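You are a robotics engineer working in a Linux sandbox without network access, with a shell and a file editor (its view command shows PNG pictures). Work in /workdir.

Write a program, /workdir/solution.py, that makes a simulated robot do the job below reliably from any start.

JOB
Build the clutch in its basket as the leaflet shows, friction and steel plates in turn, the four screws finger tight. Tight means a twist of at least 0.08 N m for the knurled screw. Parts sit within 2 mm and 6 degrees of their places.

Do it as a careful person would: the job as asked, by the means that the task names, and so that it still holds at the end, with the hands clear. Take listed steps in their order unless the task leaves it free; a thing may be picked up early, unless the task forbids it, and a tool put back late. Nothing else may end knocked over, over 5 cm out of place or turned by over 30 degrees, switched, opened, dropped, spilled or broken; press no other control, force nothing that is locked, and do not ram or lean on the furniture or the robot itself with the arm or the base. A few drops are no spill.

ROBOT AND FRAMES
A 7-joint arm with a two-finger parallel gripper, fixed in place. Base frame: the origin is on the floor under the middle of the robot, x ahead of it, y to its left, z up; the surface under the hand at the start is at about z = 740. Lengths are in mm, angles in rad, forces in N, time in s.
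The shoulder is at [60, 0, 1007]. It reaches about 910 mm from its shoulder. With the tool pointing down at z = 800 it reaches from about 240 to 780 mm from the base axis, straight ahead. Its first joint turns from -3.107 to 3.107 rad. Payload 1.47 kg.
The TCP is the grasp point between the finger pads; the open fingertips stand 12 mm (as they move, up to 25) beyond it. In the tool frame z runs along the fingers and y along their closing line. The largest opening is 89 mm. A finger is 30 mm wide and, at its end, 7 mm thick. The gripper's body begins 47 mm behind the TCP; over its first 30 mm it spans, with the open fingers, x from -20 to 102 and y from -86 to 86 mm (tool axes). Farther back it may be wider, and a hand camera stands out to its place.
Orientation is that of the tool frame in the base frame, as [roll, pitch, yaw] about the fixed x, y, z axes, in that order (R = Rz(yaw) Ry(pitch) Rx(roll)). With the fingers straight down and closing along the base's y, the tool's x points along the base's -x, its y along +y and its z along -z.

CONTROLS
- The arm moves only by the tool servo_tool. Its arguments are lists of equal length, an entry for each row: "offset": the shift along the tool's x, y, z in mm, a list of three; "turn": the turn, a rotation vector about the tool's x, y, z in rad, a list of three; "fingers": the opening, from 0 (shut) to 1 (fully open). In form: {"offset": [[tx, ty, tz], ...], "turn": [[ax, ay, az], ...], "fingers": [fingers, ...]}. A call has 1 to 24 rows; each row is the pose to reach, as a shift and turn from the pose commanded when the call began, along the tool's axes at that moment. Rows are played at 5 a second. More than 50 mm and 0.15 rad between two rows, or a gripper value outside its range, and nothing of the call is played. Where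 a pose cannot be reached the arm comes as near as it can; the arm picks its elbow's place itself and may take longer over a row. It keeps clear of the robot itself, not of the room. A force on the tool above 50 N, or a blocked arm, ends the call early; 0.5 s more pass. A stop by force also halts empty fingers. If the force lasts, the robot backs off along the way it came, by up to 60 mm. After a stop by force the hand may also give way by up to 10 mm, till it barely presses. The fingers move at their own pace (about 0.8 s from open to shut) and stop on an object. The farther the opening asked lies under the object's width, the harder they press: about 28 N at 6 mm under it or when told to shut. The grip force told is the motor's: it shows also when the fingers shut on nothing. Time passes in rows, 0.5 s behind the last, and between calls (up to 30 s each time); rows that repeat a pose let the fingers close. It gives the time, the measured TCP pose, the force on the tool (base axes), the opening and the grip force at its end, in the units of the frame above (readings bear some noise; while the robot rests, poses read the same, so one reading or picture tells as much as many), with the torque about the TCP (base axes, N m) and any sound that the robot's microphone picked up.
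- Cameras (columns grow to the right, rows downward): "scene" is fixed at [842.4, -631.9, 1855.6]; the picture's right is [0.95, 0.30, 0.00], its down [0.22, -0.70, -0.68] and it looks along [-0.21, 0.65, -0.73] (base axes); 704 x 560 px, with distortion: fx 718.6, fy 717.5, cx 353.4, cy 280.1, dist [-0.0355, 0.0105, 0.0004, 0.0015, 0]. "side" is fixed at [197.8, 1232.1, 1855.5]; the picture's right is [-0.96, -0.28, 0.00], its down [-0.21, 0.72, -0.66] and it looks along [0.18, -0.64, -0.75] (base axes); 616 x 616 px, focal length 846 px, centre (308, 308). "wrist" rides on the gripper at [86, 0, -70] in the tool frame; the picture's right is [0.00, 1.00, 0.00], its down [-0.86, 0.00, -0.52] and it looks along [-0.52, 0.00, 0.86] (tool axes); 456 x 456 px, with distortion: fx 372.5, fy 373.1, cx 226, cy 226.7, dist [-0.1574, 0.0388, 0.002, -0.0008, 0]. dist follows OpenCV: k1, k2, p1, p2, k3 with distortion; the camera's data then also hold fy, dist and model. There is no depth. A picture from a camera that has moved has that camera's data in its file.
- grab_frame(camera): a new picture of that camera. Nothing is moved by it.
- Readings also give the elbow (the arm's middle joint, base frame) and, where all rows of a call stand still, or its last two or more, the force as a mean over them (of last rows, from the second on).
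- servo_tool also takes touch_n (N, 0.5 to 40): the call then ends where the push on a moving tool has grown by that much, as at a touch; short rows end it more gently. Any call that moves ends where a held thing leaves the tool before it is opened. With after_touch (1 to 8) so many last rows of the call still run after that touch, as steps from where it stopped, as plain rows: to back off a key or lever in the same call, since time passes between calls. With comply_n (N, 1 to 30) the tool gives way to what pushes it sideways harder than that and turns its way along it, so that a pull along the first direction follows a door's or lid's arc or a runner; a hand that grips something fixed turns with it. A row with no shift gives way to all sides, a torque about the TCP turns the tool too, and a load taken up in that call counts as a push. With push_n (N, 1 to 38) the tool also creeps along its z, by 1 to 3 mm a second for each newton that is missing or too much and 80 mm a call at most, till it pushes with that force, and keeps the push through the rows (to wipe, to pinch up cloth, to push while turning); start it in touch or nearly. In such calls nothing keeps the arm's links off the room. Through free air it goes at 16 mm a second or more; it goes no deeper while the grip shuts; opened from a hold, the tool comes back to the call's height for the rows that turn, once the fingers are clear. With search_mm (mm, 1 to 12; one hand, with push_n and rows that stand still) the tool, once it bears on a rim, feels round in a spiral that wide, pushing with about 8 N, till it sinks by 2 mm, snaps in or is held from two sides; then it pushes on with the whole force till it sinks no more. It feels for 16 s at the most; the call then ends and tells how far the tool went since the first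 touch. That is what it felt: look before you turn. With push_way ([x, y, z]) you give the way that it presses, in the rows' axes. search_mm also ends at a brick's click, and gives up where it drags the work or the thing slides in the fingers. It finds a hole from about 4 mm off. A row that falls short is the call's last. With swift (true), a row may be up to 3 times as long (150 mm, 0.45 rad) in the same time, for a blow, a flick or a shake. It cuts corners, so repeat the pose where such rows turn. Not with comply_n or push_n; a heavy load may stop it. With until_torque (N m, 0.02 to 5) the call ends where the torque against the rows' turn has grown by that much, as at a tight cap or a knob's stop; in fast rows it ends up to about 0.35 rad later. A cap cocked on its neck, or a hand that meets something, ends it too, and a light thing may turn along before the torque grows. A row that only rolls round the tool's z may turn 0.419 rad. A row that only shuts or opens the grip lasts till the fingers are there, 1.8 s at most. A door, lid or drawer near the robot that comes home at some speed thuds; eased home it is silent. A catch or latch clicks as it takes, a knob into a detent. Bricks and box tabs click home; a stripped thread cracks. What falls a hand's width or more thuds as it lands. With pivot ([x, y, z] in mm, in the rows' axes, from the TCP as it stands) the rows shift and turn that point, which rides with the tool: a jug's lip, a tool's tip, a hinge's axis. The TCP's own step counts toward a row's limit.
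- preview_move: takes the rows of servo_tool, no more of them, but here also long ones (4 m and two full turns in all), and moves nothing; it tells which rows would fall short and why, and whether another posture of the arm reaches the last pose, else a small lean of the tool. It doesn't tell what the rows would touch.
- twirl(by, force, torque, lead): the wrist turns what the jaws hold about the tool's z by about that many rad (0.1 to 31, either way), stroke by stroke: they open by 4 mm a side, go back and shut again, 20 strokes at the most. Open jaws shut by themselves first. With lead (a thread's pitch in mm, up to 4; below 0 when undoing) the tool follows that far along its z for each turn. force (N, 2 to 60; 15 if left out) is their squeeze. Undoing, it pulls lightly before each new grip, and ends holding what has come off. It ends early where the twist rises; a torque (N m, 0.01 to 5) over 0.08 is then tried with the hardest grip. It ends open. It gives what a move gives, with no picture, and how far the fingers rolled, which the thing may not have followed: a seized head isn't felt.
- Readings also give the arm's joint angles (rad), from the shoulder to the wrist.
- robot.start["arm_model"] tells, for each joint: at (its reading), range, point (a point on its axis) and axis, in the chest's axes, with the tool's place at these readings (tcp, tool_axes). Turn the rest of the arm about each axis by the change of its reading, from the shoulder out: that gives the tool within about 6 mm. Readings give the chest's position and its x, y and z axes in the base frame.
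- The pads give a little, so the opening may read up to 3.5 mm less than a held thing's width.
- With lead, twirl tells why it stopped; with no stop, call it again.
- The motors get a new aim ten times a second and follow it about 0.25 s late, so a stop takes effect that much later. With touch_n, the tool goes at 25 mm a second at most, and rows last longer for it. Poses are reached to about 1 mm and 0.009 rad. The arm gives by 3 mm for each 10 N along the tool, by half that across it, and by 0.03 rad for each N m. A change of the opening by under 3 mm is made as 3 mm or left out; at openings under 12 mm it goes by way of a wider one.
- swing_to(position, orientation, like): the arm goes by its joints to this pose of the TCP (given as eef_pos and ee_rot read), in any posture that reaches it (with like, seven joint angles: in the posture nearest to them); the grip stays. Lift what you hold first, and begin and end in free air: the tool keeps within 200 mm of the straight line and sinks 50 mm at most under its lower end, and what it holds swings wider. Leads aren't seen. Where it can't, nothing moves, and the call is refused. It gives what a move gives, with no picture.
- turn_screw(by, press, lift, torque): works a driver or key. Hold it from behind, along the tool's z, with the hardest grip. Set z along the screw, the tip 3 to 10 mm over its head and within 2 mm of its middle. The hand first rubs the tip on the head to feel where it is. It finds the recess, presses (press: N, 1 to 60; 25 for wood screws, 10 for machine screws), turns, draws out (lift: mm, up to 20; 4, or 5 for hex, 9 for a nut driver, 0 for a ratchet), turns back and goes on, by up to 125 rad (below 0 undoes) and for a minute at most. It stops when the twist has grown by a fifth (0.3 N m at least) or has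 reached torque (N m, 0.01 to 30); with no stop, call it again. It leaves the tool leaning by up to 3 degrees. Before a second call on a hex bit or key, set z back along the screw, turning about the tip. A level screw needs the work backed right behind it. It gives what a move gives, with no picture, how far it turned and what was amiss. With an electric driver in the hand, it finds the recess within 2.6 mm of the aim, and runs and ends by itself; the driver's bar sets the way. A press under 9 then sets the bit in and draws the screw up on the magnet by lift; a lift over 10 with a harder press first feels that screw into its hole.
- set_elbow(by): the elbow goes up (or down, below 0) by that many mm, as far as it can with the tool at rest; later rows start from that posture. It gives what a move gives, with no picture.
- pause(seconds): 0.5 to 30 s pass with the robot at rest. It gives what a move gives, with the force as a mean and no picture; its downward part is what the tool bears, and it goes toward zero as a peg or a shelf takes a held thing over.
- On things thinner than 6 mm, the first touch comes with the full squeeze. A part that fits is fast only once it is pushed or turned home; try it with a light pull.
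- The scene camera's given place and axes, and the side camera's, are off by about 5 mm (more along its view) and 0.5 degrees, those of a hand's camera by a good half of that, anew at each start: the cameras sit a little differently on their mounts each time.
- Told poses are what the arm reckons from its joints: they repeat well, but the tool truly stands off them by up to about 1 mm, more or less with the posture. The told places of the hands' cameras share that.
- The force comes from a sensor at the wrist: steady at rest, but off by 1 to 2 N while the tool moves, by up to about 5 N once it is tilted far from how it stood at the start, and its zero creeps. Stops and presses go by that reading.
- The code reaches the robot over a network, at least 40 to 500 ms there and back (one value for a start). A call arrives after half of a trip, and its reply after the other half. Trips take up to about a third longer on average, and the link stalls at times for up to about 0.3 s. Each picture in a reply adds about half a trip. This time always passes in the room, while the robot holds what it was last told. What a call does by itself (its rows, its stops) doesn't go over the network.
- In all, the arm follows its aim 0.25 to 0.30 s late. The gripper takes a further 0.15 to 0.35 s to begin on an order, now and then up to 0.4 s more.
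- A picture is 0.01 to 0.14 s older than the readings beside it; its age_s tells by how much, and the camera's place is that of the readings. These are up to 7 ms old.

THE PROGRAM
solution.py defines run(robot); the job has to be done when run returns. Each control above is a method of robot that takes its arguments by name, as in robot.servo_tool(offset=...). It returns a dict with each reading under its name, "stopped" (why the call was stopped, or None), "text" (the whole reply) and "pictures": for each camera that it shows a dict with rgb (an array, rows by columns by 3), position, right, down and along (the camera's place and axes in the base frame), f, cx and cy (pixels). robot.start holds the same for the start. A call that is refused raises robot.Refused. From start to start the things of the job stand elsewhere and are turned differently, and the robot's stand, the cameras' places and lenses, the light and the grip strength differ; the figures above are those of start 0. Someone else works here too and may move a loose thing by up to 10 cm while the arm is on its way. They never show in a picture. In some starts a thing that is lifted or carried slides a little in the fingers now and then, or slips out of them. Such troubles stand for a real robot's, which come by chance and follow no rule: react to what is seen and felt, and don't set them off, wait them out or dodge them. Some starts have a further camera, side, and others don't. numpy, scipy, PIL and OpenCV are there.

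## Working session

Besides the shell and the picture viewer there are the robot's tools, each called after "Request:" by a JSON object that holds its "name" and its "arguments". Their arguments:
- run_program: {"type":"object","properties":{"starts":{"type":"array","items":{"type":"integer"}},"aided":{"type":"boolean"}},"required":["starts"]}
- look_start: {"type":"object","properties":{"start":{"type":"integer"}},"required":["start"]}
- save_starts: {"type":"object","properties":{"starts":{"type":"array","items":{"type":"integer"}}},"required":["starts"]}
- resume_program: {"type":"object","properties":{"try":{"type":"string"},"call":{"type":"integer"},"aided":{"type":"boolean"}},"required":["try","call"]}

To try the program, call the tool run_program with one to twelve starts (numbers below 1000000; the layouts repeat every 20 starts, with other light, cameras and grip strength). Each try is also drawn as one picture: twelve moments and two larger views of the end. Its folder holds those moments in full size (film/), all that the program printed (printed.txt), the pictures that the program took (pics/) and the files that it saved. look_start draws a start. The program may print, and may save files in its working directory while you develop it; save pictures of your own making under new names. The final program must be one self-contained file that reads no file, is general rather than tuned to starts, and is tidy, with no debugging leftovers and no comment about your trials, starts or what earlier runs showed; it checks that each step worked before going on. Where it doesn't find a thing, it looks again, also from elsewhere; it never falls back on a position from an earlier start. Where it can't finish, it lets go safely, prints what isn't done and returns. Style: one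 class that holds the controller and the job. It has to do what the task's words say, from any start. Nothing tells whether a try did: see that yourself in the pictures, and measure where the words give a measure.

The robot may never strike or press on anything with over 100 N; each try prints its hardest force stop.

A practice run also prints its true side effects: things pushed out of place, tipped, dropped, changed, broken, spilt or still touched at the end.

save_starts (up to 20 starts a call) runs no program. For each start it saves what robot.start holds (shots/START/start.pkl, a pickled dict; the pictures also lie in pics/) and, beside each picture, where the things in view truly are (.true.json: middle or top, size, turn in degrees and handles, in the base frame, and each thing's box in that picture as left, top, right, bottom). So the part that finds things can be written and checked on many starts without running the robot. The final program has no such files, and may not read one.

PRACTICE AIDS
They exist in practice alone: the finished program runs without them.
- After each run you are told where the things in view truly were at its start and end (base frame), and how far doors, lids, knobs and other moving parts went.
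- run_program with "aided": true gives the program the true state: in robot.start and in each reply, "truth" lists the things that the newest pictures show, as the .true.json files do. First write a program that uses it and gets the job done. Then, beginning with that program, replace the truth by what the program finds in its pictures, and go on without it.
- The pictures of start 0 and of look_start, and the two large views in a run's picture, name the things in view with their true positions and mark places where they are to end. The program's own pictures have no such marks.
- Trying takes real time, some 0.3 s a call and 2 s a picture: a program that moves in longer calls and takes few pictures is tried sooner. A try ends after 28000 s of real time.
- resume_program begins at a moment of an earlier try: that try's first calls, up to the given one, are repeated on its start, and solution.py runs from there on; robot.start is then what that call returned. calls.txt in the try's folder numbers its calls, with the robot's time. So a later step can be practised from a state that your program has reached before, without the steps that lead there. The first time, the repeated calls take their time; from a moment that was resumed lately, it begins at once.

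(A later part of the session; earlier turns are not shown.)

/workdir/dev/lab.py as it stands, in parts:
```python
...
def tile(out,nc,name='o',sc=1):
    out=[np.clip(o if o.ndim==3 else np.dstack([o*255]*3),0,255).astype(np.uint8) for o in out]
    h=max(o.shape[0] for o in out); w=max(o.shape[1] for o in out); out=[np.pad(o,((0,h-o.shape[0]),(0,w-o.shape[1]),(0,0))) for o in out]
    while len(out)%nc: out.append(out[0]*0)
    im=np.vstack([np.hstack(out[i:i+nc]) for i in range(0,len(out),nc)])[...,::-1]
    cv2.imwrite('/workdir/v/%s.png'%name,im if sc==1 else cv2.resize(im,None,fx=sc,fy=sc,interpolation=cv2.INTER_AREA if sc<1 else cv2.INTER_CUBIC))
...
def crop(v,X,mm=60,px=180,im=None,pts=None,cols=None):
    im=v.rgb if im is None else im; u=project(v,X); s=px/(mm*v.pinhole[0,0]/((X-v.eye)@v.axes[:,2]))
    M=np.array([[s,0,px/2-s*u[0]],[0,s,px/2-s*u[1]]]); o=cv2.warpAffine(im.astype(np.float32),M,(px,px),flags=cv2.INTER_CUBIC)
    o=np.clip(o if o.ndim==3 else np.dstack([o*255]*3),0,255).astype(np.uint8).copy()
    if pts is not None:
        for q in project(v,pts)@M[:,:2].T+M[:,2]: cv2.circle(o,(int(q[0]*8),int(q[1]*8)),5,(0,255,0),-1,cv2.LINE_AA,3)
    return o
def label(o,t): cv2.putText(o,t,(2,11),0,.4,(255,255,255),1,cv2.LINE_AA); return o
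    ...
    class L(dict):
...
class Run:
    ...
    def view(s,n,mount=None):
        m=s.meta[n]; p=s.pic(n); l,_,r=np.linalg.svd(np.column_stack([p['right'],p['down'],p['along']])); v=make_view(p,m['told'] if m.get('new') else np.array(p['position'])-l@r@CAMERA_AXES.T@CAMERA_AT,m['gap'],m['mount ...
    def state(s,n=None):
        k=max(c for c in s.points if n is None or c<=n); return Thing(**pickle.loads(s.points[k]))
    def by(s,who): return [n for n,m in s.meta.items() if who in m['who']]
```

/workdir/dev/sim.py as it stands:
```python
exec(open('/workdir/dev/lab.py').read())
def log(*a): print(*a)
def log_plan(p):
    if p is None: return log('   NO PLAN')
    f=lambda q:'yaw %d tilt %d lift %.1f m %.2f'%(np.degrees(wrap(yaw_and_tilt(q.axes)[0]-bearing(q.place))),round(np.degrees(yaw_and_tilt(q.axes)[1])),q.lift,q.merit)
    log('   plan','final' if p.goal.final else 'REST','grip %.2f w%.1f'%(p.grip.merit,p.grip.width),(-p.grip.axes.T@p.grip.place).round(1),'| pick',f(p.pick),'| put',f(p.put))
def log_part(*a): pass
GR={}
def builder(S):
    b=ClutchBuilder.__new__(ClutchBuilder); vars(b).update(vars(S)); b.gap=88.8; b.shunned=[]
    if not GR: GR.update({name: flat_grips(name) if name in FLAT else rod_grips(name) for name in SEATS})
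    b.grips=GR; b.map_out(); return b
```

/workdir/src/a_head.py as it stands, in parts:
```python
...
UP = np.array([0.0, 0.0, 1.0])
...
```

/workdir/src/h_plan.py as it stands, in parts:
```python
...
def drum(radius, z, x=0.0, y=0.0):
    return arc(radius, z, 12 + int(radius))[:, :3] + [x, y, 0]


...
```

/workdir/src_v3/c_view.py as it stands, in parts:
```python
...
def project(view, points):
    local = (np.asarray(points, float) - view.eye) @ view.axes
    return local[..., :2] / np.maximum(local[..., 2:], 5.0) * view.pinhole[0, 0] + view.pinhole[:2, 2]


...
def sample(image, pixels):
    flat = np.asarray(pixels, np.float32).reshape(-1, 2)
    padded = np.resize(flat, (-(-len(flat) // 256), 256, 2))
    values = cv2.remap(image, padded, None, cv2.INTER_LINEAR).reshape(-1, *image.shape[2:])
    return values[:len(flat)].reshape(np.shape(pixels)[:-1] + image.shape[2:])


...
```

```bash
cd /workdir; awk '$1>=407 && $1<=520' runs/035_start58/log.txt | cut -c1-150; awk '$1>=1258 && $1<=1310' runs/035_start56/log.txt | cut -c1-170;  cat > /tmp/a.py <<'E'
exec(open('/workdir/dev/sim.py').read())
out=[]
for name,cs,p in (('035_start56',(1076,1089,1258,1271,1284),[316,167,750.5]),('035_start59',(1173,),[360,182,751])):
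    R=Run(name)
    for c in cs:
        n=min(n for n in R.by('pick') if n>c); v=R.view(n); out.append(label(crop(v,np.array(p),110,220),str(n)))
R=Run('035_start58'); b=R.state(407)
for n in [n for n in R.by('inspect') if 407<n<530][:6]: out.append(label(crop(R.view(n),b.basket.place+62*UP,150,220),str(n)))
tile(out,6)
E
python3 /tmp/a.py
```

```text
 407    reg [ 0.16  0.2  -0.13] 0.04 0.72
 407    reg [-0.12 -0.54 -0.07] -0.08 0.73
 407    inspect [ 0.3  -0.26 -0.16] 0.48 1.0
 407 == friction plate 6 clock 681 real 974
 413 fit friction plate [322.7 459.4 756.7] [ 0. -0.  1.] 0.85 
 413    plan final grip 0.00 w73.2 [ 0.   0.  14.1] | pick yaw 78 tilt 0 lift 0.0 m 0.95 | put yaw 21 tilt 0 lift 16.8 m 0.48
 417    last look [0.25 0.32 0.02] 0.84
 426    picked 1.3 77.7 73.2 [-0.3, -0.3, -0.7] 0.0 
 432    hold [-0.76 -1.24 -2.44] [0.8 0.3 0.7] 0.45 77.7
 432    reg [-0.16  0.03 -0.38] 0.06 0.31
 436    put 0.6 [0.12 0.25 0.58] [-0.3, -0.1, 1.2] 
 445    reg [ 0.25  0.07 -0.24] 0.07 0.63
 445    reg [ 0.24 -0.73 -0.21] -0.17 0.61
 445    NOT SEATED [ 0.16 -0.11  0.11] 0.26 0.14
 449    reg [ 0.37 -0.08 -0.14] 0.04 0.65
 460    reg [ 0.04  0.05 -0.28] 0.03 0.46
 477    reg [-0.07 -0.09 -0.48] 0.03 0.55
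 477    reg [-0.21 -0.2  -0.64] 0.05 0.62
 477    NOT SEATED [-0.12 -0.09 -1.08] 0.28 0.27
 477 == friction plate 6 clock 786 real 1058
 483 fit friction plate [527.3 281.8 817.7] [-0.  0.  1.] 0.78 
 483    plan final grip -1.00 w73.9 [ 0.   0.  17.5] | pick yaw -69 tilt 0 lift 0.0 m 0.85 | put yaw 12 tilt 0 lift 13.2 m 0.59
 487    last look [ 0.07 -0.03  0.01] 0.8
 494    picked -0.4 78.9 73.9 [-0.5, 0.4, -0.9] 0.0 
 499    hold [ 0.03 -0.11 -1.44] [-0.1 -1.2  0.2] 0.79 78.3
 499    reg [-0.2   0.25 -0.61] 0.03 0.32
 505    put -0.1 [-0.06  0.56 -0.05] [-0.6, 0.2, -0.7] 
 514    reg [ 0.16 -0.15 -0.42] 0.08 0.71
 514    reg [ 0.01 -0.47 -0.34] -0.05 0.73
 514    inspect [-0.42  0.34 -0.25] 0.59 0.85
 514 == steel plate 7 clock 839 real 1119
1258    reg [-0.16 -0.21 -0.25] 0.21 0.61
1258    reg [-0.2  -0.4   0.01] 0.32 0.6
1258    inspect [-0.2   0.54 -0.16] 0.97 1.0
1258 == screw 19 clock 2452 real 3454
1267 fit screw [316.3 167.4 751.1] [ 0.  0. -1.] 0.66 
1267    plan REST grip -0.26 w4.9 [-16.7   0.   23.3] | pick yaw -81 tilt 70 lift 0.0 m 0.85 | put yaw -28 tilt -10 lift 0.0 m 0.95
1271    last look [-0.08  0.37  0.  ] 0.26
1271 == screw 19 clock 2489 real 3492
1280 fit screw [316.  167.3 750.6] [ 0.  0. -1.] 0.75 
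1280    plan REST grip -0.26 w4.9 [-16.7   0.   23.3] | pick yaw 89 tilt 70 lift 0.0 m 0.85 | put yaw -28 tilt -10 lift 0.0 m 0.95
1284    last look [-0.21 -0.59  0.  ] 0.11
1284 == screw 19 clock 2525 real 3531
1293 fit screw [316.5 167.6 751.3] [ 0.  0. -1.] 0.63 
1293    plan REST grip -0.26 w4.9 [-16.7   0.   23.3] | pick yaw 119 tilt 70 lift 0.0 m 0.83 | put yaw -28 tilt -10 lift 0.0 m 0.95
1297    last look [-0.3  -0.13  0.  ] 0.36
1304    picked 0.4 5.0 4.9 [0.8, 1.7, -0.2] 26.6 
1306 REFUSED [329.5 158.8 799.6] [421.88 195.93 834.05] [ 0.07  0.61  0.02  2.04  0.56  1.63 -2.86] [0.46 0.12 0.   2.29 0.1  0.89 0.4 ] it found no way there; nothing mo
1309    steered 51 [-0.88 -0.43  0.15] [ 0.31  0.   -0.31  0.    0.05  0.   -0.05]
```

View /workdir/v/o.png

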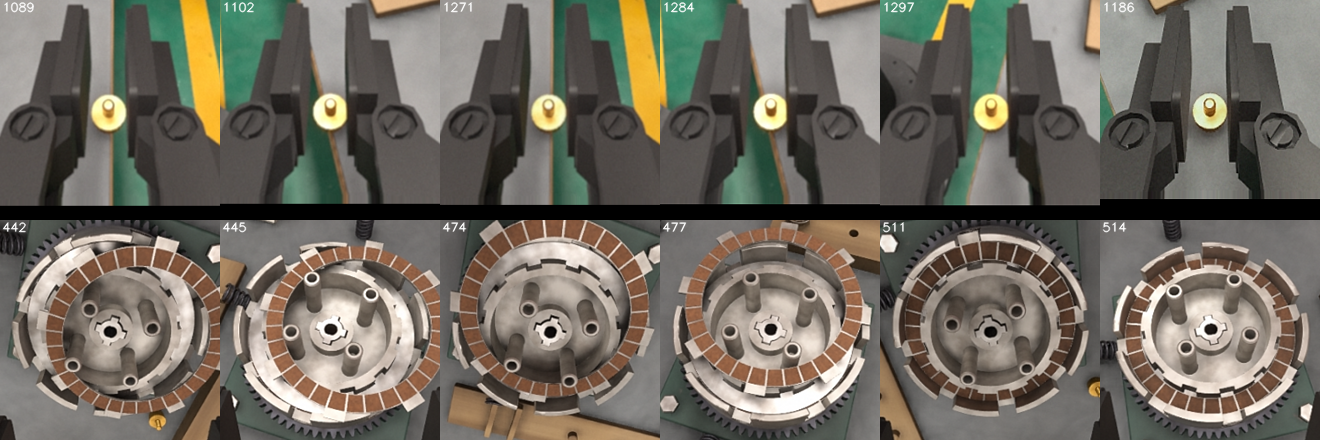

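```bash
cd /workdir; cat > /tmp/a.py <<'E'
exec(open('/workdir/dev/sim.py').read())
for name,ns,p in (('035_start56',(1089,1102,1284,1297),[316.2,167.3,750]),('035_start59',(1186,),[360,182,750])):
    R=Run(name)
    for n in ns:
        v=R.view(n); px=project(v,np.array(p)+drum(5.5,0)[::3]); c=sample(v.rgb,px); L=np.log(c+6)-np.log(R.meta[n]['grey']+6)
        print(n,R.meta[n]['grey'],c.round().astype(int).tolist(),'\n   red',L[:,0]-L[:,1],'blue',L[:,2]-L[:,1])
E
python3 /tmp/a.py
```

```text
1089 [138.98 134.66 129.73] [[255, 255, 199], [254, 255, 176], [210, 194, 134], [255, 255, 191], [254, 237, 136], [253, 227, 124]] 
   red [-0.03 -0.03  0.05 -0.03  0.04  0.08] blue [-0.2  -0.32 -0.32 -0.24 -0.5  -0.54]
1102 [138.98 134.66 129.73] [[255, 255, 221], [254, 253, 184], [255, 252, 155], [253, 253, 176], [255, 254, 177], [223, 208, 156]] 
   red [-0.03 -0.03 -0.02 -0.03 -0.03  0.04] blue [-0.1  -0.27 -0.44 -0.31 -0.31 -0.24]
1284 [138.98 134.66 129.73] [[255, 255, 228], [253, 254, 192], [255, 253, 159], [255, 255, 183], [254, 251, 178], [231, 223, 173]] 
   red [-0.03 -0.03 -0.02 -0.03 -0.02  0.  ] blue [-0.07 -0.24 -0.41 -0.29 -0.3  -0.21]
1297 [138.98 134.66 129.73] [[255, 253, 159], [252, 240, 130], [253, 241, 130], [255, 236, 122], [254, 247, 137], [236, 223, 135]] 
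   red [-0.02  0.02  0.02  0.05 -0.    0.03] blue [-0.42 -0.55 -0.56 -0.6  -0.54 -0.45]
1186 [126.52 126.19 121.  ] [[223, 237, 198], [225, 235, 187], [224, 226, 152], [220, 214, 134], [175, 162, 109], [214, 209, 180]] 
   red [-0.06 -0.05 -0.01  0.02  0.07  0.02] blue [-0.14 -0.18 -0.34 -0.41 -0.34 -0.1 ]
```

```bash
cd /workdir && wc -l src/*.py && cat src/a_head.py src/b_arm.py
```

```text
   77 src/a_head.py
   57 src/b_arm.py
  118 src/c_view.py
  155 src/d_edges.py
   88 src/e_parts.py
   88 src/f_bench.py
  294 src/g_rods.py
  256 src/h_plan.py
  763 src/i_job.py
 1896 total
"""Builds a multi-plate clutch in its basket, guided by the wrist camera and the force sensor."""
from types import SimpleNamespace as Thing

import cv2
import numpy as np
from scipy.optimize import least_squares
from scipy.spatial.transform import Rotation

rad = np.radians
UP = np.array([0.0, 0.0, 1.0])
FULL_GAP = 88.8
SIDE = 500
SHOULDER = np.array([60.0, 0.0, 1007.0])
MAST = np.array([-108.0, 172.0])
CAMERA_AT = np.array([86.0, 0.0, -70.0])
CAMERA_AXES = np.array([[0.0, -0.8554, -0.518], [1.0, 0.0, 0.0], [0.0, -0.518, 0.8554]])


# ---------------------------------------------------------------- geometry

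def unit(v):
    v = np.asarray(v, float)
    return v / np.maximum(np.linalg.norm(v, axis=-1, keepdims=True), 1e-12)


def wrap(angle, period=2 * np.pi):
    return (angle + period / 2) % period - period / 2


def heading(yaw):
    return np.array([np.cos(yaw), np.sin(yaw), 0.0])


def about_z(angle):
    c, s = np.cos(angle), np.sin(angle)
    return np.array([[c, -s, 0.0], [s, c, 0.0], [0.0, 0.0, 1.0]])


def turned(vector):
    return cv2.Rodrigues(np.asarray(vector, float))[0]


def turn_between(a, b):
    """Rotation vector, in the axes of a, that leads from orientation a to b."""
    return Rotation.from_matrix(a.T @ b).as_rotvec()


def angles_of(axes):
    """Roll, pitch and yaw of an orientation."""
    yaw = np.arctan2(axes[1, 0], axes[0, 0])
    rest = about_z(-yaw) @ axes
    return [float(np.arctan2(-rest[1, 2], rest[1, 1])), float(np.arctan2(-rest[2, 0], rest[0, 0])), float(yaw)]


def tool_axes(yaw, tilt):
    """Tool with a level closing line, its camera side towards yaw and raised by tilt."""
    c, s = np.cos(tilt), np.sin(tilt)
    return about_z(yaw) @ np.array([[c, 0.0, s], [0.0, -1.0, 0.0], [s, 0.0, -c]])


def yaw_and_tilt(axes):
    yaw = np.arctan2(axes[0, 1], -axes[1, 1])
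    return yaw, np.arctan2(axes[2, 0], -axes[2, 2])


def bearing(point):
    return np.arctan2(point[1] - SHOULDER[1], point[0] - SHOULDER[0])


def reach(point):
    return np.hypot(point[0] - SHOULDER[0], point[1] - SHOULDER[1])


def tip_length(gap):
    """How far the fingertips stand beyond the TCP at an opening."""
    return np.sqrt(55.0 ** 2 - (gap / 2 - 8.935) ** 2) - 30.04


# ---------------------------------------------------------------- the arm

def arm_from(start):
    model, chest = start["arm_model"], np.array(start["chest position"], float)
    return Thing(at=np.array(model["at"]), range=np.array(model["range"]),
                 point=np.array(model["point"]) + chest, axis=unit(model["axis"]),
                 tcp=np.array(model["tcp"]) + chest, axes=np.array(model["tool_axes"]).T)


def forward(arm, joints):
    """TCP, tool axes, and each joint's point and axis."""
    turn, shift = np.eye(3), np.zeros(3)
    points, axes = np.zeros((7, 3)), np.zeros((7, 3))
    for i in range(7):
        points[i], axes[i] = turn @ arm.point[i] + shift, turn @ arm.axis[i]
        turn = turn @ turned(arm.axis[i] * (joints[i] - arm.at[i]))
        shift = points[i] - turn @ arm.point[i]
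    return turn @ arm.tcp + shift, turn @ arm.axes, points, axes


def solve_arm(arm, place, axes, aside):
    """Joint angles for a pose, with the elbow up and that far to the right; None if there is no room to spare."""
    facing, swivel = bearing(place - 200 * axes[:, 2]), 1.2 if aside else 0.0
    right = heading(facing - np.pi / 2)
    joints = np.array([facing - swivel, 0.3, swivel, 1.7, 0, 1.4, -wrap(yaw_and_tilt(axes)[0] - facing)])
    for _ in range(40):
        tcp, now, points, hinges = forward(arm, joints)
        elbow_miss, elbow_rates = -joints[2], np.eye(7)[2]
        if aside:
            elbow_miss = (aside - (points[3] - SHOULDER) @ right) / 300
            elbow_rates = np.r_[np.cross(hinges[:3], points[3] - points[:3]) @ right / 300, np.zeros(4)]
        miss = np.r_[(place - tcp) / 300, cv2.Rodrigues(axes @ now.T)[0].ravel(), elbow_miss]
        if np.abs(miss).max() < 1e-3:
            within = (joints > arm.range[:, 0] + 0.1) & (joints < arm.range[:, 1] - 0.1)
            stretch = np.linalg.norm(points[5] - SHOULDER)
            return joints if within.all() and stretch < 643 and points[5, 2] > 830 else None
        rates = np.c_[np.cross(hinges, tcp - points) / 300, hinges, elbow_rates].T
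        step = np.linalg.solve(rates.T @ rates + 1e-4 * np.eye(7), rates.T @ miss)
        joints += step / max(1.0, np.abs(step).max() / 0.3)
    return None


def mast_room(arm, joints):
    """How near the forearm and the hand come to the mast on the robot's platform."""
    tcp, axes, points, _ = forward(arm, joints)
    chain = np.array([points[3], points[5], points[6], tcp, tcp + axes @ [60, 0, -80]])
    return np.linalg.norm(np.linspace(chain[:-1], chain[1:], 12)[..., :2] - MAST, axis=-1).min()


def posture(arm, place, axes):
    """Joint angles that reach a pose clear of the mast, or None."""
    for aside in (0, 100, 180) if np.linalg.norm(place - 247 * axes[:, 2] - SHOULDER) < 730 else ():
        joints = solve_arm(arm, place, axes, aside)
        if joints is None or mast_room(arm, joints) > 112:
            return joints
    return None
```

```bash
cd /workdir && cat src/c_view.py src/d_edges.py src/e_parts.py
```

```text
def hand_boxes(gap):
    """The gripper as boxes (x, y and z ranges) in the tool frame, the finger plates first."""
    g, tip = gap / 2, tip_length(gap)
    half = [(-15, 15, g, g + 7, tip - 42, tip),
            (-8, 8, g + 7, g + 12.5, tip - 42, tip - 13),
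            (-13, 13, g, g + 19, tip - 55, tip - 37),
            (-13, 13, 0, g + 34, tip - 72, tip - 49),
            (-20, 20, 0, g + 42, -90, -50),
            (-38, 38, 0, 52, -150, -95),
            (20, 108, 0, 16, -104, -62),
            (-58, -20, 0, 24, -124, -83)]
    return np.array([box for x0, x1, y0, y1, z0, z1 in half
                     for box in ((x0, x1, y0, y1, z0, z1), (x0, x1, -y1, -y0, z0, z1))], float)


# ---------------------------------------------------------------- pictures

def make_view(picture, place, gap, mount):
    """A wrist picture without its distortion, with the told pose of the tool that took it."""
    focal, middle = picture["f"], (SIDE - 1) / 2
    lens = np.array([[focal, 0, picture["cx"]], [0, picture.get("fy", focal), picture["cy"]], [0, 0, 1]])
    pinhole = np.array([[focal, 0, middle], [0, focal, middle], [0, 0, 1]])
    u, v = cv2.initUndistortRectifyMap(lens, np.array(picture.get("dist", [0.0] * 5), float), None,
                                       pinhole, (SIDE, SIDE), cv2.CV_32FC1)
    raw = np.asarray(picture["rgb"], np.float32)
    rgb = cv2.remap(raw, u, v, cv2.INTER_CUBIC, borderMode=cv2.BORDER_REPLICATE).clip(0, 255)
    left, _, right = np.linalg.svd(np.column_stack([picture["right"], picture["down"], picture["along"]]))
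    tool = left @ right @ CAMERA_AXES.T
    view = Thing(rgb=rgb, tone=np.sqrt(blur(rgb, 0.6) + 10), pinhole=pinhole, tool=tool, place=place)
    set_mount(view, mount)
    hand = np.zeros((SIDE, SIDE), np.uint8)
    for box in hand_boxes(gap)[:8]:
        corners = np.stack(np.meshgrid(box[:2], box[2:4], box[4:]), -1).reshape(-1, 3)
        outline = cv2.convexHull(project(view, view.place + corners @ tool.T).round().astype(np.int32))
        cv2.fillConvexPoly(hand, outline, 1)
    inside = (u > 1) & (v > 1) & (u < raw.shape[1] - 2) & (v < raw.shape[0] - 2)
    view.seen = (inside & (grow(hand, 3) == 0)).astype(np.float32)
    view.field = edge_field(view.tone) * view.seen[..., None]
    return view


def set_mount(view, mount):
    """Places the camera by its measured shift (mm) and turn (mrad) on the gripper."""
    view.eye = view.place + view.tool @ (CAMERA_AT + mount[:3])
    view.axes = view.tool @ turned(mount[3:] / 1000) @ CAMERA_AXES


def blur(image, sigma):
    return cv2.GaussianBlur(image, (0, 0), sigma)


def disc(radius):
    span = np.arange(-int(radius), int(radius) + 1)
    return (np.hypot(span[:, None], span) <= radius + 0.01).astype(np.uint8)


def grow(image, radius):
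    return cv2.dilate(image, disc(radius))


def shrink(image, radius):
    return cv2.erode(image, disc(radius))


def ramp(value, low, high):
    return np.clip((value - low) / (high - low), 0, 1)


def project(view, points):
    local = (np.asarray(points, float) - view.eye) @ view.axes
    return local[..., :2] / np.maximum(local[..., 2:], 5.0) * view.pinhole[0, 0] + view.pinhole[:2, 2]


def rays(view, pixels):
    flat = (np.asarray(pixels, float) - view.pinhole[:2, 2]) / view.pinhole[0, 0]
    return unit(flat @ view.axes[:, :2].T + view.axes[:, 2])


def sample(image, pixels):
    flat = np.asarray(pixels, np.float32).reshape(-1, 2)
    padded = np.resize(flat, (-(-len(flat) // 256), 256, 2))
    values = cv2.remap(image, padded, None, cv2.INTER_LINEAR).reshape(-1, *image.shape[2:])
    return values[:len(flat)].reshape(np.shape(pixels)[:-1] + image.shape[2:])


def make_chart(centre, half, step):
    """A square grid in the base's x (columns) and y (rows)."""
    count = 2 * int(half / step) + 1
    return Thing(corner=np.array(centre[:2], float) - (count - 1) / 2 * step, step=step, size=(count, count))


def chart_points(chart):
    return chart.corner + chart.step * np.stack(np.meshgrid(*map(np.arange, chart.size)), -1)


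def chart_cells(chart, points):
    return (np.asarray(points)[..., :2] - chart.corner) / chart.step


def cell_of(chart, points):
    """Row and column of the chart's cell nearest to each point."""
    cells = np.rint(chart_cells(chart, points)).astype(int).clip(0, chart.size[0] - 1)
    return cells[..., 1], cells[..., 0]


def flatten(view, image, chart, z):
    """The picture as it would be if all it shows lay at height z."""
    corner = np.r_[chart.corner, z] - view.eye
    warp = view.pinhole @ view.axes.T @ np.array([[chart.step, 0, 0], [0, chart.step, 0], corner]).T
    return cv2.warpPerspective(image, warp, chart.size, flags=cv2.INTER_LINEAR | cv2.WARP_INVERSE_MAP)


def mosaic(views, name, chart, z):
    """Mean over the views of one of their maps, laid on the level z; 0 where nothing is seen."""
    total = sum(flatten(v, getattr(v, name) * v.seen, chart, z) for v in views)
    return total / np.maximum(sum(flatten(v, v.seen, chart, z) for v in views), 0.5)


# ---------------------------------------------------------------- outlines
# An outline is an array of edge points with their directions: x, y, z, dx, dy, dz.

def arc(radius, z, count=48, middle=0.0, span=2 * np.pi):
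    a = middle + ((np.arange(count) + 0.5) / count - 0.5) * span
    return np.column_stack([radius * np.cos(a), radius * np.sin(a), z + 0 * a, -np.sin(a), np.cos(a), 0 * a])


def segment(start, end, count):
    start, end = np.array(start, float), np.array(end, float)
    share = (np.arange(count)[:, None] + 0.5) / count
    return np.hstack([start + share * (end - start), np.tile(unit(end - start), (count, 1))])


def rectangle(half_x, half_y, z, spacing):
    corners = [(half_x, half_y, z), (-half_x, half_y, z), (-half_x, -half_y, z), (half_x, -half_y, z)]
    return np.vstack([segment(a, b, int(np.ceil(np.linalg.norm(np.subtract(a, b)) / spacing)))
                      for a, b in zip(corners, corners[1:] + corners[:1])])


def moved(outline, shift=(0, 0, 0), yaw=0.0):
    return carried(outline, shift, about_z(yaw))


def carried(outline, place, axes):
    """An outline at a pose, or at each of several."""
    turn = np.swapaxes(axes, -1, -2)
    return np.concatenate([outline[:, :3] @ turn + np.asarray(place)[..., None, :], outline[:, 3:] @ turn], -1)


def around(outline, count, first=0.0):
    return np.vstack([moved(outline, yaw=first + 2 * np.pi * k / count) for k in range(count)])


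def toothed(root, tip, width, z, count):
    """A rim of radius root with teeth that reach to radius tip, the first along x."""
    pitch = 2 * np.pi / count
    flanks = [segment((np.sqrt(root ** 2 - y * y), y, z), (np.sqrt(tip ** 2 - y * y), y, z), 2)
              for y in (width / 2, -width / 2)]
    between = arc(root, z, 4, pitch / 2, pitch - (width + 2) / root)
    return around(np.vstack([arc(tip, z, 3, 0, (width - 1) / tip), between] + flanks), count)


def edge_field(tone):
    """Doubled edge directions, of length near 1 on clear edges and near 0 on plain faces."""
    gx, gy = cv2.Sobel(tone, -1, 1, 0, scale=0.125), cv2.Sobel(tone, -1, 0, 1, scale=0.125)
    field = np.dstack([(gx * gx - gy * gy).sum(2), (2 * gx * gy).sum(2)])
    return field / (np.linalg.norm(field, axis=2, keepdims=True) + 0.06)


def in_picture(view, outline):
    """Pixels and image normals of an outline."""
    pixels = project(view, outline[..., :3])
    along = unit(project(view, outline[..., :3] + 0.1 * outline[..., 3:]) - pixels)
    return pixels, along[..., ::-1] * [1, -1]


def doubled(normal):
    return np.stack([normal[..., 0] ** 2 - normal[..., 1] ** 2, 2 * normal[..., 0] * normal[..., 1]], -1)


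def agreement(view, outline, shift=0.0):
    """For each point, how well the picture has an edge of the right direction there (-1 to 1)."""
    pixels, normal = in_picture(view, outline)
    return (sample(view.field, pixels + shift) * doubled(normal)).sum(-1)


def match(views, outline):
    """Mean agreement of the outline's visible points."""
    seen = sum(sample(v.seen, project(v, outline[..., :3])).sum(-1) for v in views)
    return sum(agreement(v, outline).sum(-1) for v in views) / np.maximum(seen, 0.6 * outline.shape[-2])


def best_shift(view, outline, pixels):
    span = np.arange(-pixels, pixels + 1)
    shifts = np.stack(np.meshgrid(span, span), -1).reshape(-1, 1, 2)
    return shifts[agreement(view, outline, shifts).sum(1).argmax(), 0]


def edge_hits(view, outline, within, shift=0.0):
    """The strongest edge across each outline point: its pixel, normal and weight."""
    pixels, normal = in_picture(view, outline)
    pixels, steps = pixels + shift, np.arange(-within - 1, within + 1.01, 0.5)
    line = pixels[:, None] + steps[:, None] * normal[:, None]
    profile = sum(sample(view.tone, line + side * normal[:, None, ::-1] * [1, -1]) for side in (-1, 0, 1)) / 3
    slope, steps = np.linalg.norm(profile[:, 2:] - profile[:, :-2], axis=2), steps[1:-1]
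    peaks = (slope[:, 1:-1] > slope[:, :-2]) & (slope[:, 1:-1] >= slope[:, 2:])
    merit = peaks * slope[:, 1:-1] * np.exp(-0.5 * (steps[1:-1] / within) ** 2)
    best, rows = merit.argmax(1) + 1, np.arange(len(pixels))
    before, top, after = (slope[rows, best + k] for k in (-1, 0, 1))
    offset = steps[best] + 0.25 * (before - after) / np.minimum(before - 2 * top + after, -1e-6)
    good = (merit.max(1) > 0.25) & (sample(view.seen, pixels) >= 0.99)
    return pixels + (good * offset)[:, None] * normal, normal, np.sqrt(good * np.minimum(top, 1.5))


def edge_misses(views, outline, hits):
    return np.concatenate([((project(v, outline[:, :3]) - pixels) * normal).sum(1) * weight
                           for v, (pixels, normal, weight) in zip(views, hits)])


def fit_outline(views, outline, place, axes, lean=400.0, height=0.3, spin=0.5, stages=(2.5, 1.5, 1.5)):
    """Refines an outline's pose; lean, height and spin tie it to the one given."""
    change, tie = np.zeros(6), np.array([0.02, 0.02, height, lean, lean, spin])
    posed = lambda c: carried(outline, place + c[:3], turned(c[3:]) @ axes)
    for within in stages:
        hits = [edge_hits(view, posed(change), within) for view in views]
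        change = least_squares(lambda c: np.r_[soft(edge_misses(views, posed(c), hits)), c * tie], change,
                               x_scale=[1, 1, 1, 0.02, 0.02, 0.02], max_nfev=8).x
    return Thing(place=place + change[:3], axes=turned(change[3:]) @ axes, match=match(views, posed(change)))


def soft(misses):
    """Misses as they count in a fit that heeds stray ones little."""
    return misses / (1 + (misses / 0.5) ** 2) ** 0.25


def best_yaw(views, outline, place, period, step=rad(1.5)):
    yaws = np.arange(0, period, step)
    return yaws[match(views, np.array([moved(outline, place, yaw) for yaw in yaws])).argmax()]


def ring_map(views, chart, z, radii):
    """At each cell, how well circles of these radii about it, at height z, show in the pictures."""
    field, count = 0.0, 0.0
    for view in views:
        seen = shrink(flatten(view, view.seen, chart, z), 1)
        field = field + edge_field(flatten(view, view.tone, chart, z)) * seen[..., None]
        count = count + seen
    field = field / np.maximum(count, 0.7)[..., None]
    span = np.arange(-int(max(radii) / chart.step) - 2, int(max(radii) / chart.step) + 3)
    distance, angle = np.hypot(span, span[:, None]), np.arctan2(span[:, None], span)
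    weight = sum(ramp(abs(distance - r / chart.step), 1, 0) for r in radii)
    kernels = (weight * np.cos(2 * angle) / weight.sum(), weight * np.sin(2 * angle) / weight.sum())
    return sum(cv2.filter2D(field[..., k].copy(), -1, kernels[k], borderType=cv2.BORDER_CONSTANT)
               for k in (0, 1))


def band_mean(image, chart, inner, outer):
    """Mean of a map over the ring between two radii about each cell."""
    span = np.arange(-int(outer / chart.step), int(outer / chart.step) + 1) * chart.step
    distance = np.hypot(span, span[:, None])
    kernel = ((distance >= inner) & (distance <= outer)).astype(np.float32)
    return cv2.filter2D(image, -1, kernel / kernel.sum(), borderType=cv2.BORDER_CONSTANT)


def peaks_of(score, chart, least, apart, most):
    """Places and values of the highest peaks of a map."""
    score, found = score.copy(), []
    while len(found) < most and score.max() > least:
        row, column = np.unravel_index(score.argmax(), score.shape)
        found.append((chart.corner + chart.step * np.array([column, row]), float(score[row, column])))
        cv2.circle(score, (int(column), int(row)), int(apart / chart.step), -1.0, -1)
    return found


# ---------------------------------------------------------------- the parts' shapes, z from their foot

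RIVETS = np.vstack([around(moved(arc(3.75, 45, 16), (42, 0, 0)), 6, rad(30)), arc(4.1, 64.9, 16)])
WALL = around(np.vstack([arc(r, 76.5, 6, rad(22.5), rad(30)) for r in (58.4, 62.2)]
                        + [segment((58, y, 76.5), (62, y, 76.5), 2) for y in (6.9, -6.9)]), 8)
BASE = np.vstack([rectangle(75, 75, 10, 8), around(moved(arc(6.2, 15, 8), (63, 63, 0)), 4)])
POST_TOPS = around(moved(np.vstack([arc(4.8, 42, 12), arc(3.1, 42, 8)]), (27, 0, 0)), 4, rad(45))
CUPS = around(moved(arc(8.9, 20, 16), (27, 0, 0)), 4, rad(45))


def flat_kind(outline, fold, radius, height, rim, colour, band, foot, count):
    """A flat part: rim is a level and the radii of circles there, band the radii that bear its colour."""
    return Thing(outline=np.vstack(outline), fold=fold, radius=radius, height=height, rim=rim,
                 colour=colour, band=band, foot=foot, count=count)


FLAT = {
    "washer": flat_kind([arc(18.9, 3, 32), arc(11.1, 3, 24)], 0, 19, 3, (3, (11.1, 18.9)), "brass", (13, 17), 17, 1),
    "hub": flat_kind([arc(56.1, 4), arc(38.9, 24.5), toothed(45.6, 43.1, 9.3, 24.5, 12), POST_TOPS],
                     4, 56.5, 42, (24.5, (38.9, 44.5)), "plain", (8, 50), 0, 1),
    "friction plate": flat_kind([arc(46.1, 3, 64), toothed(57.3, 62.5, 12.4, 3, 8)],
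                                8, 62.5, 3, (3, (46.1, 57.3)), "wood", (49, 55), 16, 4),
    "steel plate": flat_kind([arc(56.5, 2, 64), toothed(46.3, 43.6, 8.6, 2, 12)],
                             12, 56.5, 2, (2, (45.5, 56.5)), "plain", (49, 54), 16, 3),
    "bearing": flat_kind([arc(11.9, 5, 28), arc(5.65, 5, 16)], 0, 12, 5, (5, (5.65, 11.9)), "plain", (7, 10.5), 27, 1),
    "pressure plate": flat_kind([arc(56.3, 20), CUPS, arc(11.7, 30, 16), arc(6.4, 30, 12)],
                                4, 56.5, 30, (20, (56.3,)), "red", (38, 53), 6, 1),
}


def paint(view, grey):
    """Adds maps (0 to 1) of the materials to a view; grey is the table's colour."""
    logs = np.log(blur(view.rgb, 0.9) + 6) - np.log(grey + 6).astype(np.float32)
    red, blue, light = logs[..., 0] - logs[..., 1], logs[..., 2] - logs[..., 1], logs.mean(2)
    view.light = light
    view.plain = ramp(np.hypot(red, blue), 0.2, 0.1)
    view.metal = view.plain * ramp(light, 0.1, 0.3)
    steel = ramp(red + blue, 0.025, 0.08) * ramp(blue, -0.03, 0.01) * ramp(light, 0.1, -0.1)
    dark = ramp(cv2.morphologyEx(light, cv2.MORPH_CLOSE, np.ones((51, 51))) - light, 0.25, 0.5)
    steel = np.maximum(steel, dark * ramp(red, -0.03, 0.0) * ramp(blue, -0.12, -0.04) * ramp(light, -0.2, -0.4))
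    view.steel = shrink(grow(blur(steel, 0.7), 4), 4)
    view.red = ramp(red, 0.55, 0.8) * ramp(blue, -0.4, -0.25)
    view.wood = ramp(red, 0.08, 0.16) * ramp(blue, -0.12, -0.22)
    view.brass = ramp(red + blue, -0.25, -0.4) * ramp(red, 0.0, 0.1)


def table_grey(view):
    """The commonest colour among the dull ones."""
    rgb = view.rgb[view.seen > 0]
    dull = rgb[(np.ptp(rgb, axis=1) < 0.27 * rgb.max(1)) & (rgb.max(1) > 40)]
    counts, edges = np.histogram(dull.mean(1), np.arange(30, 230, 10))
    level = edges[np.convolve(counts, [1, 2, 1], "same").argmax()] + 5
    return np.median(dull[abs(dull.mean(1) - level) < 15], axis=0)


def spot_basket(view, table):
    """Rough place of the basket: the best round wall of its size with a dark base about it."""
    chart = make_chart(view.eye + view.axes[:, 2] * (view.eye[2] - table), 450, 1.5)
    bright = band_mean(mosaic([view], "metal", chart, table + 60), chart, 15, 38)
    walls = ring_map([view], chart, table + 76.5, (58.4, 62.2)) * ramp(bright, 0.2, 0.5)
    return [np.r_[place, table] for place, _ in peaks_of(walls, chart, 0.25, 50, 3)]


def calibrate(views, place):
    """Fits the basket's pose and the camera's mount together; returns both and the match."""
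    rim = moved(np.vstack([arc(58.4, 76.5), arc(62.2, 76.5), arc(4.1, 64.9, 16)]), place)
    shifts = [best_shift(view, rim, 24) for view in views]
    whole = np.vstack([RIVETS, WALL, BASE])
    yaws = np.arange(0, np.pi, rad(1.5))
    turns = np.array([moved(whole, place, yaw) for yaw in yaws])
    yaw = yaws[sum(agreement(view, turns, shift).sum(1) for view, shift in zip(views, shifts)).argmax()]
    first, tie, results = np.r_[place, yaw, np.zeros(6)], np.r_[0, 0, 0.05, 0, [0.2] * 3, [0.1] * 3], []

    def placed(outline, state):
        for view in views:
            set_mount(view, state[4:])
        return moved(outline, state[:3], state[3])

    for lead, turn in ((RIVETS, 0), (RIVETS, np.pi / 2), (whole, 0)):
        state = first + turn * np.eye(10)[3]
        for outline, pixels, within in ((lead, 22, 3), (lead, 5, 2), (whole, 0, 3), (whole, 0, 2), (whole, 0, 1.5)):
            now = placed(outline, state)
            hits = [edge_hits(view, now, within, best_shift(view, now, pixels)) for view in views]
            state = least_squares(lambda s: np.r_[edge_misses(views, placed(outline, s), hits), (s - first) * tie],
                                  state, loss="soft_l1", f_scale=0.4, x_scale="jac", max_nfev=20).x
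        results.append((state[:4], state[4:], match(views, placed(whole, state))))
    return max(results, key=lambda result: result[2])
```

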